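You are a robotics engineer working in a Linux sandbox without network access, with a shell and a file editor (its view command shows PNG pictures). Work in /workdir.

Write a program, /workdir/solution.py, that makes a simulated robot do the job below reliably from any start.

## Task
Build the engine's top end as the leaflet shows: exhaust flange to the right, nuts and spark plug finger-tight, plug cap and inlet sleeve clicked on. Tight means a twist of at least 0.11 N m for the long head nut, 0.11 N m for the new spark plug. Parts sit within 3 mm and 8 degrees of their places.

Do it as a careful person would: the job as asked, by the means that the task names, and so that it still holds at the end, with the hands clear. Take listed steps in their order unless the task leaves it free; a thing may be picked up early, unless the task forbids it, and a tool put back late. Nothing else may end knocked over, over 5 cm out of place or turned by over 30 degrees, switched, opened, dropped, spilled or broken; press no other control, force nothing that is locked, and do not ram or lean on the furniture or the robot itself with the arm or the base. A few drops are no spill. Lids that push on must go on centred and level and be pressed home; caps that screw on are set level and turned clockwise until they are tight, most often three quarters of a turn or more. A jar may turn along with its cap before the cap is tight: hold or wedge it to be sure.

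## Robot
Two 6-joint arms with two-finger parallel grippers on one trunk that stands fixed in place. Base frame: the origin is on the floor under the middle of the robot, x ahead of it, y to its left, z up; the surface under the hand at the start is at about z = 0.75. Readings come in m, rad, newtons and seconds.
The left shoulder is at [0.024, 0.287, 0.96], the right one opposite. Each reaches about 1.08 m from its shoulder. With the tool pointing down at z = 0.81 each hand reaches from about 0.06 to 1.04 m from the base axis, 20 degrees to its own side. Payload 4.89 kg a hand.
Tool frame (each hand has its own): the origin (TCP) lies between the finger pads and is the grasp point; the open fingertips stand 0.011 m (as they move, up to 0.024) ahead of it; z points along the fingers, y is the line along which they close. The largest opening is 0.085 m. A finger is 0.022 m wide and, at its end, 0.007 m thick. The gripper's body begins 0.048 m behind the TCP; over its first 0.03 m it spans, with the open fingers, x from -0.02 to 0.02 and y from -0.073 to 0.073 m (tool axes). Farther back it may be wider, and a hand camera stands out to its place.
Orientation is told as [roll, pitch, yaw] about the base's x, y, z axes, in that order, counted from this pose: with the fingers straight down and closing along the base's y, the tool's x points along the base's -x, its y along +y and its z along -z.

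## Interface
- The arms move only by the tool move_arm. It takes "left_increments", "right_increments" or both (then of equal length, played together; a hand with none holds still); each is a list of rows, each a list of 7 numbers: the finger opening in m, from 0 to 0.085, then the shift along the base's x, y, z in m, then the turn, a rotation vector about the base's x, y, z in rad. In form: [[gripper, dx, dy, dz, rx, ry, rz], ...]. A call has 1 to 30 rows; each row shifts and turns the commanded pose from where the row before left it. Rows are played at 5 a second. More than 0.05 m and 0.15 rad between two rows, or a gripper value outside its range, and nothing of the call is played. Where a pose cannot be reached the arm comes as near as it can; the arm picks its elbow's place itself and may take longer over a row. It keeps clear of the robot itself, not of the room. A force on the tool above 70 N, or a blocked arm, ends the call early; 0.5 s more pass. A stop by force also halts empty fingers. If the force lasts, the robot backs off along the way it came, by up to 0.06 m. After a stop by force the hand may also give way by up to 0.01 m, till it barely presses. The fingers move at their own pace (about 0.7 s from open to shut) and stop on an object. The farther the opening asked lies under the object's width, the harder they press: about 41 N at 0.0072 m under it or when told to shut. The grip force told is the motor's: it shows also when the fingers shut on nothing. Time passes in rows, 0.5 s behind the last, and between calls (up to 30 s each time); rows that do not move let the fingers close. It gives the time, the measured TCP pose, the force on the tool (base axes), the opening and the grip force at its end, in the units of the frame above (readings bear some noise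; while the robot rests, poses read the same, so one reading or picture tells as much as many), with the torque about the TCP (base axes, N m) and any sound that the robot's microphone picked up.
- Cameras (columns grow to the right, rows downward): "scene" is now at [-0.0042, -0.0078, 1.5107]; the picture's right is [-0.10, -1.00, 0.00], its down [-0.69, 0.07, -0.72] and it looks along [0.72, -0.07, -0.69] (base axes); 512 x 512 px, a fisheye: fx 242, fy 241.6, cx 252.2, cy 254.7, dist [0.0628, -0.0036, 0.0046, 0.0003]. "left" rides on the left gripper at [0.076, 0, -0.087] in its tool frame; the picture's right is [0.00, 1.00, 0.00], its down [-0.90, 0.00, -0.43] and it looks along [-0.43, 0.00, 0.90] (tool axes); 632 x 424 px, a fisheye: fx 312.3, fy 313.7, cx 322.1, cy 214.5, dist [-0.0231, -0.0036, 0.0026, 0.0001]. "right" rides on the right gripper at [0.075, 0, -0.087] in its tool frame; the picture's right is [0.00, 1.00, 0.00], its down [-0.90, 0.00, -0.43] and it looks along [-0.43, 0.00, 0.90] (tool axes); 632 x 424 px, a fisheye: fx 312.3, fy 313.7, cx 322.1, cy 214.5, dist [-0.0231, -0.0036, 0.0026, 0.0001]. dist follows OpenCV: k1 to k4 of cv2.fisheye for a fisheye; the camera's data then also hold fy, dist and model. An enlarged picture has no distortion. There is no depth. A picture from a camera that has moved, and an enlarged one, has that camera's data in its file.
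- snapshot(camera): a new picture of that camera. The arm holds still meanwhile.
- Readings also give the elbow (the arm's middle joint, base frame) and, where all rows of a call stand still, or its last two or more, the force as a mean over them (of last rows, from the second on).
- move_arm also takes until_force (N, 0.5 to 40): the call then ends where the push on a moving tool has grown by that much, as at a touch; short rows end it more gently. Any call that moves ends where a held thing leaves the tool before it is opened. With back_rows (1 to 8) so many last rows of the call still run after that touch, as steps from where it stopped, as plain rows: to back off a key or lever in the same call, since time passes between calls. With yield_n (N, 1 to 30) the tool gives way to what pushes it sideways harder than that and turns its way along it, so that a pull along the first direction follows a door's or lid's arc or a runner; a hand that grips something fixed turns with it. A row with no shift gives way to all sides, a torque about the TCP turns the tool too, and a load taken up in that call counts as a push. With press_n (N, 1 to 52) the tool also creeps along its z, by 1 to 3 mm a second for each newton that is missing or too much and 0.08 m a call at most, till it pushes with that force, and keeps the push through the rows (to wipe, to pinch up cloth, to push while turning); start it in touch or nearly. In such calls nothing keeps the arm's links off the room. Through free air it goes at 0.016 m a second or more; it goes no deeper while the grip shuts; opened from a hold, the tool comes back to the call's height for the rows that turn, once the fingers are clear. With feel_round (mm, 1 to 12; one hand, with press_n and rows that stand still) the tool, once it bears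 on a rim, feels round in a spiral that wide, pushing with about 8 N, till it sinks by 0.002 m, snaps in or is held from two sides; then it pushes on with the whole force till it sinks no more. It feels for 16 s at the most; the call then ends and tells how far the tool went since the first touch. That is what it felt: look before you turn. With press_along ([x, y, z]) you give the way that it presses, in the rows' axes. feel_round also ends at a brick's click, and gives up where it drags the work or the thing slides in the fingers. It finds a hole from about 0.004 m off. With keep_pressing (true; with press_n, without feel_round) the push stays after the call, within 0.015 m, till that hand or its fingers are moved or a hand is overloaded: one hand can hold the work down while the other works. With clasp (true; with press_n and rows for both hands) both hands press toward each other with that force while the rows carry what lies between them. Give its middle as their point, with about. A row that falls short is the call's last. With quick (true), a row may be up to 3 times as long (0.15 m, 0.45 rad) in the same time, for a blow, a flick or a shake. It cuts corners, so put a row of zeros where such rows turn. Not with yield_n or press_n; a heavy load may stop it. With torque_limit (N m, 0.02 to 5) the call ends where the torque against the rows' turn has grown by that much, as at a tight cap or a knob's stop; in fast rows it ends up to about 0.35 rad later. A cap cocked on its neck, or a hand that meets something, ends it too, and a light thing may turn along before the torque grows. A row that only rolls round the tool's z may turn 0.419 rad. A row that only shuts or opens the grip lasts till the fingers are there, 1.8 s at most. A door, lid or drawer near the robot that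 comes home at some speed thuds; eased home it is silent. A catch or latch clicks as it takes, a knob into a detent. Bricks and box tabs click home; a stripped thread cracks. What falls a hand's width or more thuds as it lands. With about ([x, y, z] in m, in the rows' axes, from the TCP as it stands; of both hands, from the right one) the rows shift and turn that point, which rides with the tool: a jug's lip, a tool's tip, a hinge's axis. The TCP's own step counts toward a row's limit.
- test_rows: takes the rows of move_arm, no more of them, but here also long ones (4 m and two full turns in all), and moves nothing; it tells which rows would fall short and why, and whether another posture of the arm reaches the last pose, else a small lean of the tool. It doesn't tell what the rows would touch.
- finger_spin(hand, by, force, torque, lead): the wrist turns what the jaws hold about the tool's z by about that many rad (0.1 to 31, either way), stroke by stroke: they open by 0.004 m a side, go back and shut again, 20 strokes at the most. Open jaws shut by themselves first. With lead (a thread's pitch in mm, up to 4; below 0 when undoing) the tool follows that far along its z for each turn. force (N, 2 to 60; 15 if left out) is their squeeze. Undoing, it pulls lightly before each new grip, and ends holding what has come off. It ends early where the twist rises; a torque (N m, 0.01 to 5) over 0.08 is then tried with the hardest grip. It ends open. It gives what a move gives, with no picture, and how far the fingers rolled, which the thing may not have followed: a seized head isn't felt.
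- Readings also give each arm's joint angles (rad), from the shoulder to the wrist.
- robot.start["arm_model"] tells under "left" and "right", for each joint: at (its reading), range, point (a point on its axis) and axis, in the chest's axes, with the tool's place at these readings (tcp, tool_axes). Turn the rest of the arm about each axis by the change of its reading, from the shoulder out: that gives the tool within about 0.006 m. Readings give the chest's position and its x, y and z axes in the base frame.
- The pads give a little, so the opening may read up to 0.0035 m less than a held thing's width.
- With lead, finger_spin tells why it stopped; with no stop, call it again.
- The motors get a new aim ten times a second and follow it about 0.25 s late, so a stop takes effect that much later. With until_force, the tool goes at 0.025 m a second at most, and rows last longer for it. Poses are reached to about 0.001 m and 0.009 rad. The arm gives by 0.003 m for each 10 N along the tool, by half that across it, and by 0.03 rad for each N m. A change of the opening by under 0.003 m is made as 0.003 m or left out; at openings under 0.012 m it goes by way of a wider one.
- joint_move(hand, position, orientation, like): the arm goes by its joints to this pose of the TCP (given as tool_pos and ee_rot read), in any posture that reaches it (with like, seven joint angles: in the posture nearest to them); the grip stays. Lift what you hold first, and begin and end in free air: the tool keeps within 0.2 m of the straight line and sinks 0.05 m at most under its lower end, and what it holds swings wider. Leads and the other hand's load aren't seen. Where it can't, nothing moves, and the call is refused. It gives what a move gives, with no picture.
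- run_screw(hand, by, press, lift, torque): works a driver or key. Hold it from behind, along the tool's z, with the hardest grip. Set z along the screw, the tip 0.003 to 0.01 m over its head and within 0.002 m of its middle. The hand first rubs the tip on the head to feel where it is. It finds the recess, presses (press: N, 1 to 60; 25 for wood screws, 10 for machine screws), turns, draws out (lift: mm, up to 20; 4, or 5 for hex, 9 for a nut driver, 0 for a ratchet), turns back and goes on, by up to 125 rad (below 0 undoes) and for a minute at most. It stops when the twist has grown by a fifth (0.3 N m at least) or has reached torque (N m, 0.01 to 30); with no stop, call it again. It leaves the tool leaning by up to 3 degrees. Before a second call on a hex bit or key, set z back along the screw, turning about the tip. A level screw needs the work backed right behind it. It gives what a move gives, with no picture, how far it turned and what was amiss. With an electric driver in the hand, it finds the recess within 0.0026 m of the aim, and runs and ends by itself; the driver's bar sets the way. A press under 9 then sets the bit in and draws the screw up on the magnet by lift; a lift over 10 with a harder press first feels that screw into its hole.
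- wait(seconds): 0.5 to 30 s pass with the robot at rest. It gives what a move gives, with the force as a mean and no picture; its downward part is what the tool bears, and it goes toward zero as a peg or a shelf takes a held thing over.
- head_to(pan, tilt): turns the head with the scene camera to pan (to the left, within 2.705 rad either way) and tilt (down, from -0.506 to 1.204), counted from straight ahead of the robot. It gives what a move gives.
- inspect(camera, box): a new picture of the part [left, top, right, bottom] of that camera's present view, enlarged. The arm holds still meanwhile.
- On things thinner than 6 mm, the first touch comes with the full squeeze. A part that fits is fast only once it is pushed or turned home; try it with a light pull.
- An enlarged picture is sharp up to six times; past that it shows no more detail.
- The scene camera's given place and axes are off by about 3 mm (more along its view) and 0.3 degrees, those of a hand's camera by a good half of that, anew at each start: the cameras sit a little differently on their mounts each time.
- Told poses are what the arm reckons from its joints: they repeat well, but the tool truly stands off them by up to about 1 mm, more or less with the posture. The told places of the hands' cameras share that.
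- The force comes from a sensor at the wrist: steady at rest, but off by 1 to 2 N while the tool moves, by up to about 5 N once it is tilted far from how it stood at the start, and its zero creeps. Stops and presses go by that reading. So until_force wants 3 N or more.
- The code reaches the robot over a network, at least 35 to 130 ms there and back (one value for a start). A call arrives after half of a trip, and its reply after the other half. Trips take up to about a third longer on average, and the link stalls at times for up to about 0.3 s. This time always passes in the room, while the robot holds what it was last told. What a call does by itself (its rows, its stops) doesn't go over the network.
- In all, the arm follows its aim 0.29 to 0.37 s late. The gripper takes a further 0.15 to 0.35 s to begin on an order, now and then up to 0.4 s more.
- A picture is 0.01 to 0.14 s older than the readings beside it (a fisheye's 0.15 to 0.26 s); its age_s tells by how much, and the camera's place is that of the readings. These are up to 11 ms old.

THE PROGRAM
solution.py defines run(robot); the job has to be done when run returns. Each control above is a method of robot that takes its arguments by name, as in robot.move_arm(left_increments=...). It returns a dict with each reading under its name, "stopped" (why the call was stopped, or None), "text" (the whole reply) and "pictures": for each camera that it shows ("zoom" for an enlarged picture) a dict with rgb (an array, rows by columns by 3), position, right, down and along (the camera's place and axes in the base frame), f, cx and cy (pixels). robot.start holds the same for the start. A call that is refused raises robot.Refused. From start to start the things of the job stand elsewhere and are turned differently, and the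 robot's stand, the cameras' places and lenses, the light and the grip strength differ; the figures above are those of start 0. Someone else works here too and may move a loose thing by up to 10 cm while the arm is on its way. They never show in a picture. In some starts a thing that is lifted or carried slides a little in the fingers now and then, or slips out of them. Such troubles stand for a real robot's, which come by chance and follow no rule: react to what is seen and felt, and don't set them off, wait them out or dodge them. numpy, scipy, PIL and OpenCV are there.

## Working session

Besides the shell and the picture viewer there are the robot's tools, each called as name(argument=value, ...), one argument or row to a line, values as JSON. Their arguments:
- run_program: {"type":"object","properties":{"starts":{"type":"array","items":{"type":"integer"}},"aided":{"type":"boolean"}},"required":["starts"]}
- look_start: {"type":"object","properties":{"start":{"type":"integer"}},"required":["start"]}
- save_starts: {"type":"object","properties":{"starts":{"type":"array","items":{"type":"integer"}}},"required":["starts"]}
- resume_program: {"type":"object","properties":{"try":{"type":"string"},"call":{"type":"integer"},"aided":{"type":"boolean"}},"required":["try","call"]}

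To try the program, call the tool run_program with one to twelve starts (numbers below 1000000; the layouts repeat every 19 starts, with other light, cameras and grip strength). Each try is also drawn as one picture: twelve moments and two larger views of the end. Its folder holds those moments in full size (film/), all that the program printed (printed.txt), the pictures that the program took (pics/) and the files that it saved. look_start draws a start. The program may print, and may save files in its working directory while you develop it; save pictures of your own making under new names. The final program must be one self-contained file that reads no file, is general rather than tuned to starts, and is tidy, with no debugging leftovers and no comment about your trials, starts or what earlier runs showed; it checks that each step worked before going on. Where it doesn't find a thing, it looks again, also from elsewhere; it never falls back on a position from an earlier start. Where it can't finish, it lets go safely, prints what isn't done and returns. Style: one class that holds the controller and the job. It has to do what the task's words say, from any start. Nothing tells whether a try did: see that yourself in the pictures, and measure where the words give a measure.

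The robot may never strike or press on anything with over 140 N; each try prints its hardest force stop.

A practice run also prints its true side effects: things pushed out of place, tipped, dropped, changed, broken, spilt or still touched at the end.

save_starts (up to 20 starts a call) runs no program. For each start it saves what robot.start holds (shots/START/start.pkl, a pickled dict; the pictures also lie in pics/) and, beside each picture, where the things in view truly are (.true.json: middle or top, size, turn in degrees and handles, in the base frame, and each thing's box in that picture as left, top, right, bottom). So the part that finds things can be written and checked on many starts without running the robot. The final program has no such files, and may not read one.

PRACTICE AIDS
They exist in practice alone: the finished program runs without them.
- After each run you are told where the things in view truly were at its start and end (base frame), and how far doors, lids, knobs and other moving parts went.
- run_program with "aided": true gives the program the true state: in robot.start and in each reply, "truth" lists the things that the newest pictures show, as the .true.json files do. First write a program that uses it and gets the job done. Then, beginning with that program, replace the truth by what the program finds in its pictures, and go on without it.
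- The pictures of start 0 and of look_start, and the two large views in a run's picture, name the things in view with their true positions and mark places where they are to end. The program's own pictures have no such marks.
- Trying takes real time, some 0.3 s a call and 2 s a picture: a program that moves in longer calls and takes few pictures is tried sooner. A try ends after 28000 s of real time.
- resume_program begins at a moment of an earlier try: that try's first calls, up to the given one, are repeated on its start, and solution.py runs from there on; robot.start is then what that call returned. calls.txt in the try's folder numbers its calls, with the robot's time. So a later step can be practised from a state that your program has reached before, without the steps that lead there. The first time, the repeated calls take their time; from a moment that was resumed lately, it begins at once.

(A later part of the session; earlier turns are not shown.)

```bash
cd /workdir; cp -r src backup/src_052; ./build.sh; cat src/a_geo.py src/b_space.py src/c2_find.py
```

```text
2025 solution.py
# ---------------------------------------------------------------- geometry

def unit(v):
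    v = np.asarray(v, float)
    return v / np.maximum(np.linalg.norm(v, axis=-1, keepdims=True), 1e-12)


def wrap(angle, period=2 * np.pi):
    return (angle + period / 2) % period - period / 2


def heading(angle):
    return np.array([np.cos(angle), np.sin(angle), 0.0])


def turn(vector):
    return cv2.Rodrigues(np.asarray(vector, float))[0]


def turn_between(a, b):
    """The rotation vector that takes orientation a to orientation b."""
    return Rotation.from_matrix(b @ a.T).as_rotvec()


def angle_between(a, b):
    return float(np.arccos(np.clip(unit(a) @ unit(b), -1, 1)))


def swing(a, b):
    """The shortest rotation vector from direction a to direction b."""
    return unit(np.cross(a, b)) * angle_between(a, b)


def frame(position=(0, 0, 0), axes=np.eye(3)):
    pose = np.eye(4)
    pose[:3, :3], pose[:3, 3] = axes, position
    return pose


def upright(position, yaw=0.0):
    return frame(position, turn(UP * yaw))


def lying(position, yaw):
    """A pose whose z axis lies level along the heading, with its x axis up."""
    along = heading(yaw)
    return frame(position, np.column_stack([UP, np.cross(along, UP), along]))


def downward(position, yaw=0.0, lean=0.0):
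    """A tool pose with the camera on the side of the heading; lean tips the hand to that side."""
    return frame(position, turn(UP * yaw) @ turn([0, lean, 0]) @ np.diag([1.0, -1.0, -1.0]))


def shifted(pose, by):
    return frame(pose[:3, 3] + by, pose[:3, :3])


def carry(pose, points):
    return np.asarray(points, float) @ pose[:3, :3].T + pose[:3, 3]


def yaw_of(pose):
    return float(np.arctan2(pose[1, 0], pose[0, 0]))


def inverse(pose):
    return frame(-pose[:3, :3].T @ pose[:3, 3], pose[:3, :3].T)


# ---------------------------------------------------------------- pictures

def make_view(picture):
    axes = np.column_stack([picture["right"], picture["down"], picture["along"]])
    return SimpleNamespace(
        image=cv2.GaussianBlur(picture["rgb"].astype(np.float32) / 255, (0, 0), 0.7),
        pose=frame(picture["position"], Rotation.from_matrix(axes).as_matrix()), dist=picture.get("dist"), fingers=[],
        focal=np.array([picture["f"], picture.get("fy", picture["f"])]), centre=np.array([picture["cx"], picture["cy"]]))


def remounted(view, change):
    """The view as it would be with the lens shifted and turned on its mount."""
    return SimpleNamespace(**{**vars(view), "pose": view.lens @ change @ inverse(view.lens) @ view.pose})


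def project(view, points):
    local = (np.asarray(points, float) - view.pose[:3, 3]) @ view.pose[:3, :3]
    if view.dist is None:
        scale = 1 / np.maximum(local[..., 2], 1e-3)
    else:
        radius = np.maximum(np.hypot(local[..., 0], local[..., 1]), 1e-9)
        angle = np.arctan2(radius, local[..., 2])
        scale = angle * np.polyval([*view.dist[::-1], 1], angle ** 2) / radius
    return local[..., :2] * scale[..., None] * view.focal + view.centre


def sample(view, pixels):
    """Colours at an array (rows, columns, 2) of pixel places; NaN outside the picture."""
    pixels = np.clip(pixels, -9, 9999).astype(np.float32)
    return cv2.remap(view.image, pixels[..., 0], pixels[..., 1], cv2.INTER_LINEAR,
                     borderMode=cv2.BORDER_CONSTANT, borderValue=(np.nan,) * 3)


def in_picture(view, points):
    pixels = project(view, points)
    return ((pixels > 2) & (pixels < np.array(view.image.shape[1::-1]) - 3)).all(-1)


def plan_grid(pose, half, step):
    """Points of a square patch in the xy plane of a pose; rows run along x, columns along y."""
    count = int(round(half / step))
    line = np.arange(-count, count + 1) * step
    x, y = np.meshgrid(line, line, indexing="ij")
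    return carry(pose, np.stack([x, y, np.zeros_like(x)], -1))


# ---------------------------------------------------------------- edge models
# An edge set has rows of (point, tangent, shade). Shade +1 or -1 asks for the brighter side to
# lie right or left of the tangent as the camera sees it; 0 takes either.

def ring(radius, z=0.0, x=0.0, y=0.0, shade=0, count=32, arc=(0, 2 * np.pi)):
    """A circle about z; seen from above, shade +1 means brighter outside."""
    a = arc[0] + (np.arange(count) + 0.5) * (arc[1] - arc[0]) / count
    c, s, one = np.cos(a), np.sin(a), np.ones(count)
    return np.column_stack([x + radius * c, y + radius * s, z * one, -s, c, 0 * one, shade * one])


def line(a, b, shade=0, count=12):
    a, b = np.asarray(a, float), np.asarray(b, float)
    points = a + np.outer((np.arange(count) + 0.5) / count, b - a)
    return np.column_stack([points, np.tile([*unit(b - a), shade], (count, 1))])


def outline(corners, z, shade=0, count=12, trim=0.0):
    """The sides of a polygon given counter-clockwise, each cut short by trim at both ends."""
    corners = np.column_stack([corners, np.full(len(corners), z)])
    return np.vstack([line(a + trim * unit(b - a), b - trim * unit(b - a), shade, count)
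                      for a, b in zip(corners, np.roll(corners, -1, 0))])


def flanks(eye, radius, low, high, x=0.0, y=0.0, shade=0, count=10):
    """The two outlines of a cylinder along z as seen from eye; shade +1 means brighter outside."""
    bearing = np.arctan2(eye[1] - y, eye[0] - x)
    spread = np.arccos(radius / max(np.hypot(eye[0] - x, eye[1] - y), 1.5 * radius))
    right, left = ([x + radius * np.cos(a), y + radius * np.sin(a)] for a in (bearing + spread, bearing - spread))
    return np.vstack([line([*right, low], [*right, high], shade, count), line([*left, high], [*left, low], shade, count)])


def placed(pose, edges):
    return np.column_stack([carry(pose, edges[:, :3]), edges[:, 3:6] @ pose[:3, :3].T, edges[:, 6]])


def edge_pixels(view, edges):
    """Where edges fall in a picture, their normals there, and pixels per metre at each."""
    at = project(view, edges[:, :3])
    along = unit(project(view, edges[:, :3] + 1e-4 * edges[:, 3:6]) - at)
    scale = view.focal[0] / np.linalg.norm(edges[:, :3] - view.pose[:3, 3], axis=1)
    return at, np.column_stack([-along[:, 1], along[:, 0]]), scale


def edge_contrast(view, at, normal, shade, offsets):
    """The step in colour across each edge at offsets (pixels) along its normal."""
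    along = np.column_stack([normal[:, 1], -normal[:, 0]])
    places = at[:, None] + offsets[..., None] * normal[:, None]
    step = sum(sample(view, places + normal[:, None] + k * along[:, None])
               - sample(view, places - normal[:, None] + k * along[:, None]) for k in (-1.5, 0, 1.5)) / 3
    size = np.nan_to_num(np.linalg.norm(step, axis=-1))
    return np.where(step.sum(-1) * shade[:, None] < 0, 0, size)


def find_edges(view, edges, reach):
    """For each model edge: the nearest clear picture edge within reach, its normal and a weight."""
    at, normal, scale = edge_pixels(view, edges)
    span = np.maximum(reach * scale, 1.5)
    offsets = np.arange(-int(span.max() + 1.5), int(span.max() + 1.5) + 1, dtype=float)
    size = edge_contrast(view, at, normal, edges[:, 6], offsets)
    before, middle, after = size[:, :-2], size[:, 1:-1], size[:, 2:]
    nearness = np.exp(-0.5 * (offsets[1:-1] / span[:, None] / 0.7) ** 2) * (abs(offsets[1:-1]) <= span[:, None] + 0.5)
    merit = np.sqrt(middle) * nearness * ((middle >= before) & (middle > after))
    rows, best = np.arange(len(at)), merit.argmax(1)
    b, m, a = before[rows, best], middle[rows, best], after[rows, best]
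    offset = offsets[1:-1][best] + np.clip(0.5 * (a - b) / np.maximum(2 * m - a - b, 1e-6), -0.5, 0.5)
    weight = np.clip((m - FAINT_EDGE) / (3 * FAINT_EDGE), 0, 1) * (merit[rows, best] > 0)
    return at + offset[:, None] * normal, normal / scale[:, None], weight


def linearise(scene, values, spread, targets):
    """How far each edge lies from its target along the normal, and how that grows with each value."""
    def misses(trial):
        return np.concatenate([((project(view, edges[:, :3]) - target) * normal).sum(1)
                               for (view, edges), (target, normal, *_) in zip(scene(trial), targets)])

    miss = misses(values)
    return miss, np.column_stack([(misses(values + 1e-3 * nudge) - miss) / 1e-3 for nudge in np.diag(spread)])


def sweep_edges(scene, spread):
    """Try thousands of values within the spread and give those at which most edges show."""
    pairs = scene(0 * spread)
    pixels = [edge_pixels(view, edges) for view, edges in pairs]
    _, slope = linearise(scene, 0 * spread, spread, [(at, normal / scale[:, None]) for at, normal, scale in pixels])
    size = np.sqrt(np.mean((slope ** 2).sum(1)))
    step = max(0.1 * MM, size / 30)
    offsets = np.arange(-120, 121) * step
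    shown = np.vstack([edge_contrast(view, at, normal, edges[:, 6], np.outer(scale, offsets))
                       for (view, edges), (at, normal, scale) in zip(pairs, pixels)])
    shown = np.tanh(shown / (5 * FAINT_EDGE)).astype(np.float32)
    dice = np.random.default_rng(0)
    rows = dice.permutation(len(slope))[:400]
    trials = dice.normal(size=(3000, len(spread)))
    for blur, width in ((0.15, 0.3), (0.08, 0.12), (0.04, 0.05), (0.02, 0)):
        table = cv2.GaussianBlur(shown[rows], (41, 1), max(blur * size / step, 0.5))
        columns = np.clip(np.rint(trials @ slope[rows].T / step).astype(int) + 120, 0, 240)
        scores = table[np.arange(len(rows)), columns].mean(1) - 0.004 * (trials ** 2).sum(1)
        trials = np.repeat(trials[np.argsort(-scores)[:60]], 25, axis=0)
        trials += width * dice.normal(size=trials.shape)
    return trials[0] * spread


def fit_edges(scene, spread, reaches, sweep=True):
    """Find the values that lay a model's edges on the pictures' edges.

    scene(values) lists (view, edges); spread says how far each value may stray from zero.
    Gives the values and the share of the edges that then have a picture edge close by.
    """
    spread = np.maximum(spread, 1e-7)
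    values = sweep_edges(scene, spread) if sweep else 0 * spread
    for reach in np.array(reaches) * MM:
        found = [find_edges(view, edges, reach) for view, edges in scene(values)]
        weight = np.concatenate([w for _, _, w in found])
        miss, slope = linearise(scene, values, spread, found)
        step = np.zeros(len(spread))
        for width in (reach, reach / 2, reach / 3, reach / 3):
            trust = weight / (1 + ((miss + slope @ step) / width) ** 2) ** 2 / EDGE_NOISE ** 2
            step = -np.linalg.solve(slope.T @ (slope * trust[:, None]) + np.eye(len(spread)),
                                    slope.T @ (trust * miss) + values / spread)
        values = values + step * spread
    return values, float(np.mean((abs(miss + slope @ step) < 0.6 * reach) * np.minimum(2 * weight, 1)))


# ---------------------------------------------------------------- room for the hand

def box(pose, low, high, corner=0.0):
    """A box between two corners (mm) in a pose, its upright edges rounded by corner."""
    low, high = np.array(low) * MM, np.array(high) * MM
    return carry(pose, (low + high) / 2), pose[:3, :3], (high - low) / 2, corner * MM


def box_distances(points, boxes):
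    """Signed distances, points by boxes."""
    def outside(a, b):
        return np.hypot(np.maximum(a, 0), np.maximum(b, 0)) + np.minimum(np.maximum(a, b), 0)

    middle, axes, half, corner = (np.array(column) for column in zip(*boxes))
    x, y, z = (abs((points[None] - middle[:, None]) @ axes) - half[:, None]).T
    return outside(outside(x + corner, y + corner) - corner, z)


def hidden(points, eye, boxes):
    """Which points the boxes, taken with square corners, hide from an eye."""
    covered = np.zeros(len(points), bool)
    for middle, axes, half, _ in boxes:
        start, way = (eye - middle) @ axes, (points - eye) @ axes + 1e-12
        a, b = (-half - start) / way, (half - start) / way
        covered |= np.maximum(np.minimum(a, b).max(1), 0) < np.minimum(np.maximum(a, b).min(1), 0.998)
    return covered


def clearances(balls, boxes):
    return box_distances(balls[:, :3], boxes).min(1) - balls[:, 3]


def tip_reach(opening):
    """How far the fingertips stand ahead of the TCP."""
    return float(np.interp(opening / MM, [0, 12, 25, 40, 60, 85], [24.3, 24.3, 23.8, 22.5, 18.7, 11.0])) * MM


def lowest_tip(tool):
    """The height of the fingertips' lowest corner."""
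    return carry(tool, [[x, 0, tip_reach(0.02)] for x in (-0.011, 0.011)])[:, 2].min()


def hand_balls(opening):
    """The gripper with its camera as balls (x, y, z, radius) in the tool frame."""
    half, tip = opening / 2 / MM, tip_reach(opening) / MM
    balls = [(0, 0, -118, 39), (0, 0, -155, 39), (0, 0, -195, 41), (-42, 0, -92, 17), (-42, 0, -108, 17),
             (82, 0, -97, 21), (55, 0, -114, 10), (0, 0, -68, 22)]
    for side in (-1, 1):
        for x in (-7.5, 0, 7.5):
            balls += [(x, side * (half + 3.5), tip - back, 3.5) for back in (3.5, 9, 16, 24, 32)]
        for x in (-5, 5):
            balls += [(x, side * (half + 7), tip - back, 6.5) for back in (12, 22, 32)]
            balls += [(x, side * (half + out), tip - 45, 10) for out in (9, 22)]
            balls += [(x, side * (half / 2 + 38), tip / 2 - 57, 11), (x, side * 64, -68 - half / 3, 11)]
        balls += [(0, side * 20, -48, 20), (0, side * 30, -80, 21)]
    return np.array(balls) * MM


def finger_boxes(tool, opening):
    """The fingers and their links, for what they hide from the camera."""
    half, tip = opening / 2 / MM, tip_reach(opening) / MM
    return [box(tool, (-x, min(side * inner, side * outer), tip - far), (x, max(side * inner, side * outer), tip - near))
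            for side in (-1, 1) for x, inner, outer, near, far in
            ((11.5, half + 0.6, half + 8, 0, 40), (9, half + 6, half + 14, 5, 40), (20, half + 1, half + 50, 36, 110))]


def finger_edges(opening):
    """The borders of the grey strip that each finger shows the camera, in the tool frame."""
    half, tip = opening / 2 / MM, tip_reach(opening) / MM
    found = []
    for side in (-1, 1):
        inner, outer = side * (half + 1.4), side * (half + 6.5)
        found += [line([11, inner, tip - 36], [11, inner, tip - 6], side, 40),
                  line([11, outer, tip - 16], [11, outer, tip - 36], side, 40),
                  line([11, outer - side, tip - 37.4], [11, inner + side, tip - 37.4], side, 60)]
    return np.vstack(found) * [MM, MM, MM, 1, 1, 1, 1]


def unhidden(edges, eye, inside):
    """The edges from which the way to the eye does not pass through a solid."""
    steps = np.geomspace(0.8, 130, 36) * MM
    points = edges[:, None, :3] + unit(eye - edges[:, :3])[:, None] * steps[:, None]
    return edges[~inside(points.reshape(-1, 3)).reshape(len(edges), -1).any(1)]


# ---------------------------------------------------------------- finding things on the bench
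# A tone is a colour relative to the bench's blue: warmth, greenness and lightness, each with its
# tolerance. That holds under any light and for any camera. Wood half counts as bench, and glare as glossy.

TONE_AXES = np.array([[1, -0.5, 1 / 3], [0, 1, 1 / 3], [-1, -0.5, 1 / 3]], np.float32)
TONES = {"bench": ((0.02, 0, 0), (0.12, 0.05, 0.9)), "steel": ((0.35, 0, 0.15), (0.17, 0.05, 0.7)),
         "white": ((0.33, 0, 0.5), (0.2, 0.05, 0.35)), "dark": ((0.35, 0, -0.6), (0.14, 0.05, 0.4)),
         "brass": ((0.72, 0.17, 0), (0.3, 0.08, 0.9)), "orange": ((1.2, 0.19, 0), (0.5, 0.13, 0.8)),
         "copper": ((1.15, 0.01, 0), (0.4, 0.07, 0.8)), "red": ((1.25, -0.38, -0.3), (0.45, 0.15, 0.8)),
         "green": ((0.27, 0.27, 0), (0.15, 0.09, 0.6)), "pale": ((0.3, -0.01, 0.2), (0.22, 0.08, 0.7)),
         "glossy": ((1.1, 0.02, 0), (0.45, 0.07, 0.8)), "wood": ((0.88, 0.09, 0), (0.25, 0.07, 0.7))}


def plan_of(view, centre, half, step):
    """A picture as a map of the bench round a point, with a layer for each tone and edge direction."""
    points = plan_grid(frame(centre), half, step)
    colours = sample(view, project(view, points))
    logs = np.log(colours + 0.04)
    tones = logs @ TONE_AXES
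    cool = abs(tones[..., 0] - np.nanpercentile(tones[..., 0], 15)) < 0.1
    tones -= np.median(tones[cool], axis=0)
    layers = [np.exp(-0.5 * (((tones - mean) / spread) ** 2).sum(-1)) for mean, spread in TONES.values()]
    layers[0] = np.maximum(layers[0], 0.5 * layers[-1])
    layers[-2] = np.maximum(layers[-2], 0.8 * (colours[..., 0] > 0.96))
    across, along = (cv2.Sobel(logs, cv2.CV_32F, *order, scale=0.25) for order in ((0, 1), (1, 0)))
    for angle in np.arange(8) * np.pi / 8:
        square_on, sideways = (np.linalg.norm(across * np.cos(a) + along * np.sin(a), axis=-1) for a in (angle + np.pi / 2, angle))
        layers.append(cv2.dilate(np.nan_to_num(np.tanh(np.maximum(square_on - sideways, 0) / 0.3)), np.ones((2, 2))))
    layers = np.nan_to_num(np.array(layers, np.float32))
    layers[:, [0, -1]] = layers[:, :, [0, -1]] = 0
    return SimpleNamespace(layers=layers, origin=points[0, 0], step=step, eye=view.pose[:3, 3], centre=centre, half=half)


def blank_out(plan, boxes):
    """Wipe from a plan what the boxes hide."""
    points = plan_grid(frame(plan.centre), plan.half, 2 * MM)
    clear = ~hidden(points.reshape(-1, 3), plan.eye, boxes).reshape(points.shape[:2])
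    plan.layers *= cv2.resize(clear.astype(np.float32), plan.layers.shape[1:])


def template(sort, pose, yaws, **spots):
    """How a thing looks from above in a pose over the origin: its edges, and spots (mm) of each tone."""
    view = SimpleNamespace(pose=frame([0, 0, 2]), fingers=[])
    edges = placed(pose, seen_edges(sort, pose, view))
    edges = edges[abs(edges[:, 5]) < 0.5]
    return SimpleNamespace(kind=sort, pose=pose, yaws=np.array(yaws), edges=edges[::1 + len(edges) // 90],
                           spots=[(list(TONES).index(tone), carry(pose, at[:, :3] * MM)) for tone, at in spots.items()])


def layer_values(plan, layers, points, places, yaw):
    """A plan's values under a template's points, for each place of the template."""
    enlarged = (plan.eye[2] - plan.origin[2]) / (plan.eye[2] - plan.origin[2] - points[:, 2:])
    at = places[:, None, :2] + (points @ turn(UP * yaw).T)[:, :2] - plan.eye[:2]
    cells = np.clip(np.rint((plan.eye[:2] + at * enlarged - plan.origin[:2]) / plan.step), 0, plan.layers.shape[1] - 1).astype(int)
    return plan.layers[layers, cells[..., 0], cells[..., 1]]


def tone_match(plan, pattern, places, yaw):
    shares = [layer_values(plan, layer, points, places, yaw).mean(1) for layer, points in pattern.spots]
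    return np.prod(shares, axis=0) ** (1 / len(shares))


def edge_match(plan, pattern, places, yaw):
    directions = np.rint((np.arctan2(pattern.edges[:, 4], pattern.edges[:, 3]) + yaw) * 8 / np.pi).astype(int) % 8
    return layer_values(plan, len(TONES) + directions, pattern.edges[:, :3], places, yaw).mean(1)


def matches(plan, pattern, reach, count):
    """The best poses of a template within reach of the plan's centre, with their scores."""
    def scores(places, yaws):
        return np.array([tone_match(plan, pattern, places, yaw) * edge_match(plan, pattern, places, yaw) for yaw in yaws])

    places = plan_grid(frame(plan.centre), reach, plan.step * (1 if len(pattern.yaws) == 1 else 2)).reshape(-1, 3)
    layer, points = pattern.spots[0]
    hue = np.max([layer_values(plan, layer, points[::2], places, yaw).mean(1) for yaw in pattern.yaws[::9]], axis=0)
    best = np.argsort(-hue)[:30000 // len(pattern.yaws[::3])]
    places = places[best[hue[best] > 0.15]]
    rough, found = scores(places, pattern.yaws[::3]).max(0), []
    while len(found) < count and rough.max(initial=0) > 0.08:
        seed = places[rough.argmax()]
        rough[np.linalg.norm(places - seed, axis=1) < 0.8 * pattern.kind.radius] = 0
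        near = plan_grid(frame(seed), 3 * plan.step, plan.step).reshape(-1, 3)
        fine = scores(near, pattern.yaws)
        yaw, place = np.unravel_index(fine.argmax(), fine.shape)
        found.append((float(fine.max()), upright(near[place], pattern.yaws[yaw]) @ pattern.pose))
    return sorted(found, key=lambda match: -match[0])


def degrees(start, stop, step):
    return np.radians(np.arange(start, stop, step))


def stripes(x, ys, low, high, count=4):
    """Spots along z on the upper side of a part that lies down."""
    return np.vstack([line([x, side * y, low], [x, side * y, high], count=count) for y in ys for side in (-1, 1)])


def standing(sort, rest=0, holder=None, usual=True, fair=0.36, **spots):
    """The template of an upright part, on the bench or at a height in its holder. A match counts from the score fair."""
    yaws = degrees(0, np.degrees(sort.period) - 1, 2.5) if sort.period else [0.0]
    return SimpleNamespace(**vars(template(sort, frame(rest * MM * UP), yaws, **spots)), holder=holder, usual=usual, fair=fair)


def laid(sort, usual=True, fair=0.36, **spots):
    """The template of a part on its side, with the bench all round it."""
    out, length = sort.high[0] / MM + 3.5, sort.height / MM
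    rim = np.vstack([stripes(0, [out], 0, length), *[line([0, -3, z], [0, 3, z], count=3) for z in (-4.5, length + 4.5)]])
    pattern = template(sort, lying([-sort.height / 2, 0, sort.lies_at], 0), degrees(0, 180 if sort.reversible else 360, 4), **spots, bench=rim)
    return SimpleNamespace(**vars(pattern), holder=None, usual=usual, fair=fair)


def propped(tilt, side):
    """The template of a washer that leans on one side of its rail."""
    pose = frame(WASHER.high[0] * np.sin(tilt) * UP, turn([-side * tilt, 0, 0]))
    middle = np.mean(WASHER_RAIL, axis=0)[1] + 14 * side
    beside = (WASHER_RAIL[0][0], middle - 3, 0), (WASHER_RAIL[1][0], middle + 3, 3)
    return SimpleNamespace(**vars(template(WASHER, pose, [0.0], steel=ring(7, 2.4, count=12))), holder=beside, usual=False, fair=0.4)


def sheet_shape():
    found = line([0, 212, 0], [0, -212, 0], count=40), line([0, -212, 0], [120, -212, 0]), line([120, 212, 0], [0, 212, 0])
    return dict(edges=lambda eye: np.vstack(found), inside=lambda points: points[:, 2] < -9, solids=[((0, -212, -8), (304, 212, 2), 0)])


SHEET = kind("leaflet", sheet_shape(), [])
SHEET_LOOK = template(SHEET, frame(axes=turn([0, -np.radians(61), 0])), degrees(-21, 22, 1.5),
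                      white=np.vstack([line([x, -200, 0], [x, 200, 0], count=20) for x in (12, 70)]),
                      bench=np.vstack([line([-12, -230, 0], [-12, 230, 0]), *[line([0, y, 0], [30, y, 0], count=4) for y in (-230, 230)]]))
ENGINE_LOOK = template(ENGINE, frame(), degrees(-12, 13, 2),
                       orange=np.vstack([line([-95, side * 30, 4], [-95, side * 88, 4], count=6) for side in (-1, 1)]
                                        + [line([-20, side * 80, 4], [20, side * 80, 4], count=4) for side in (-1, 1)]),
                       pale=ring(15, 110, count=6))
WEBS = np.vstack([ring(37, 1.5, count=3, arc=(a - 0.5, a + 0.5)) for a in degrees(0, 360, 90)])
PART_LOOKS = [
    standing(FOOT_GASKET, 12, GASKET_RACK, green=WEBS),
    standing(HEAD_GASKET, 12, GASKET_RACK, fair=0.56, glossy=WEBS),
    standing(BARREL, fair=0.45, white=WEBS + [0, 0, 68.5, 0, 0, 0, 0], copper=line([64, -8, 49], [64, 8, 49], count=4)),
    standing(HEAD, steel=ring(42, 15, count=16), bench=ring(72, 12, count=16)),
    standing(FOOT_GASKET, usual=False, green=WEBS),
    standing(HEAD_GASKET, usual=False, glossy=WEBS, bench=ring(20, count=8)),
    standing(WASHER, 12, WASHER_RAIL, white=ring(7, 2.4, count=12), wood=ring(1.5, count=4)),
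    standing(PLUG, 6, PLUG_BLOCK, white=ring(4.5, 59, count=12), steel=ring(8.5, 27, count=12)),
    laid(CAP, red=np.vstack([stripes(7, [3, 7.5], 1, 34), stripes(4, [3], 37, 45, 2)])),
    standing(CAP, fair=0.4, red=np.vstack([ring(3, 46, count=4), ring(8, 35, count=12)]), bench=ring(15, 35, count=12)),
    laid(PLUG, white=stripes(5, [2], 29, 57), dark=stripes(6, [2, 4], 2, 11, 2)),
    standing(PLUG, usual=False, white=ring(4.5, 59, count=12), steel=ring(8.5, 27, count=12), bench=ring(17, 22, count=12)),
    standing(SLEEVE, dark=ring(15.5, 32, count=16), bench=ring(24, 25, count=16)),
    laid(SLEEVE, usual=False, dark=stripes(13, [3, 8, 13], 11, 20)),
    laid(NUT, brass=stripes(4, [2, 5.5], 1, 23)),
    standing(NUT, fair=0.28, brass=np.vstack([ring(5.6, 24, count=12), ring(2, 24, count=4)]), bench=ring(12, 20, count=12)),
    standing(WASHER, usual=False, fair=0.4, steel=ring(7, 2.4, count=12), bench=np.vstack([ring(2, count=6), ring(13, count=8)])),
    *[propped(tilt, side) for tilt in (0.25, 0.65) for side in (-1, 1)],
    standing(DOWEL, fair=0.52, steel=ring(5, 16, count=12), bench=ring(8.5, 14, count=12)),
    laid(DOWEL, usual=False, fair=0.45, steel=stripes(5, [1, 4], 1, 15))]


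def hue_share(sort, pose, engine, view):
    """How much of a gasket on the engine has its colour, judged against the top of the piston."""
    def tones(points):
        return (np.log(sample(view, project(view, points[None])) + 0.04) @ TONE_AXES)[0, :, sort.hue[0]]

    webs = carry(pose, WEBS[:, :3] * MM)
    webs = webs[in_picture(view, webs) & ~hidden(webs, view.pose[:3, 3], [*view.fingers, *solids(ENGINE, engine)[7:]])]
    steel = np.median(tones(carry(engine, ring(8, 110, count=8)[:, :3] * MM)))
    return float(np.mean(tones(webs) - steel > sort.hue[1])) if len(webs) else 0.0


def sighting(sort, pose, eye, pattern=None, score=1.1):
    """A loose part as last seen; a score over 1 is a fair match."""
    return SimpleNamespace(kind=sort, pose=pose, eye=eye, pattern=pattern, score=score, views=[])


def distinct(parts):
    """Sighted parts without those that are a larger or clearer one seen again or mistaken."""
    kept = []
    for part in sorted(parts, key=lambda part: -min(part.score, 1.6 + 0.05 * part.score) * part.kind.radius ** 0.3):
        middle = middle_of(part.kind, part.pose)
        core = carry(part.pose, [[0, 0, share * part.kind.height] for share in (0.25, 0.5, 0.75)])
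        if is_large(part.kind):
            core = middle + ring(0.025, count=8)[:, :3]
        for other in kept:
            boxes = solids(other.kind, other.pose)
            same = other.kind is part.kind and np.linalg.norm((middle_of(other.kind, other.pose) - middle)[:2]) < part.kind.high[0]
            if same or box_distances(core, boxes).min() < 2 * MM or hidden(middle[None], part.eye, boxes)[0]:
                break
        else:
            kept.append(part)
    return kept
```

```bash
cd /workdir; python3 -m pyflakes solution.py 2>&1 | head; python3 - <<'E'
import ast,re
src=open('/workdir/solution.py').read(); t=ast.parse(src)
names=set()
for n in ast.walk(t):
    if isinstance(n,(ast.FunctionDef,ast.ClassDef)): names.add(n.name)
for n in t.body:
    if isinstance(n,ast.Assign):
        for x in ast.walk(n.targets[0]):
            if isinstance(x,ast.Name): names.add(x.id)
for n in sorted(names):
    if len(re.findall(r'\b'+n+r'\b',src))<2: print('unused',n)
print(max(map(len,src.split('\n'))), sum(len(l)>140 for l in src.split('\n')))
print([l for l in src.split('\n') if re.search(r'open\(|pickle|truth|import ',l)])
E
```

```text
python3.13: No module named pyflakes
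unused __init__
145 3
['import itertools', 'import re', 'from types import SimpleNamespace', 'import cv2', 'import numpy as np', 'from scipy.spatial.transform import Rotation']
```

```bash
cd /workdir; python3 - <<'E'
import re
s=open('solution.py').read()
print([s[:m.start()].count('\n') for m in re.finditer(r'\n\n\n\n',s)])
print([ (i,l) for i,l in enumerate(s.split('\n')) if len(l)>140])
E
cp solution.py backup/solution_052.py
```

```text
[]
[(578, 'SLEEVE = kind("inlet sleeve", turned_shape([(top, 18.4 if top < 13 else 17.3, False) for top in (2.7, 9, 12, 21.7, 28, 32)], 12.9, mouth=15.7),'), (736, '    shown = [(fit_part(FLANGE, way @ lying([52 * MM, 0, 34 * MM], 0), [view], [0.5 * MM] * 3 + [0] * 3, screens=solids(BARREL, way)[:2])[1], way)'), (861, '    pattern = template(sort, lying([-sort.height / 2, 0, sort.lies_at], 0), degrees(0, 180 if sort.reversible else 360, 4), **spots, bench=rim)')]
```

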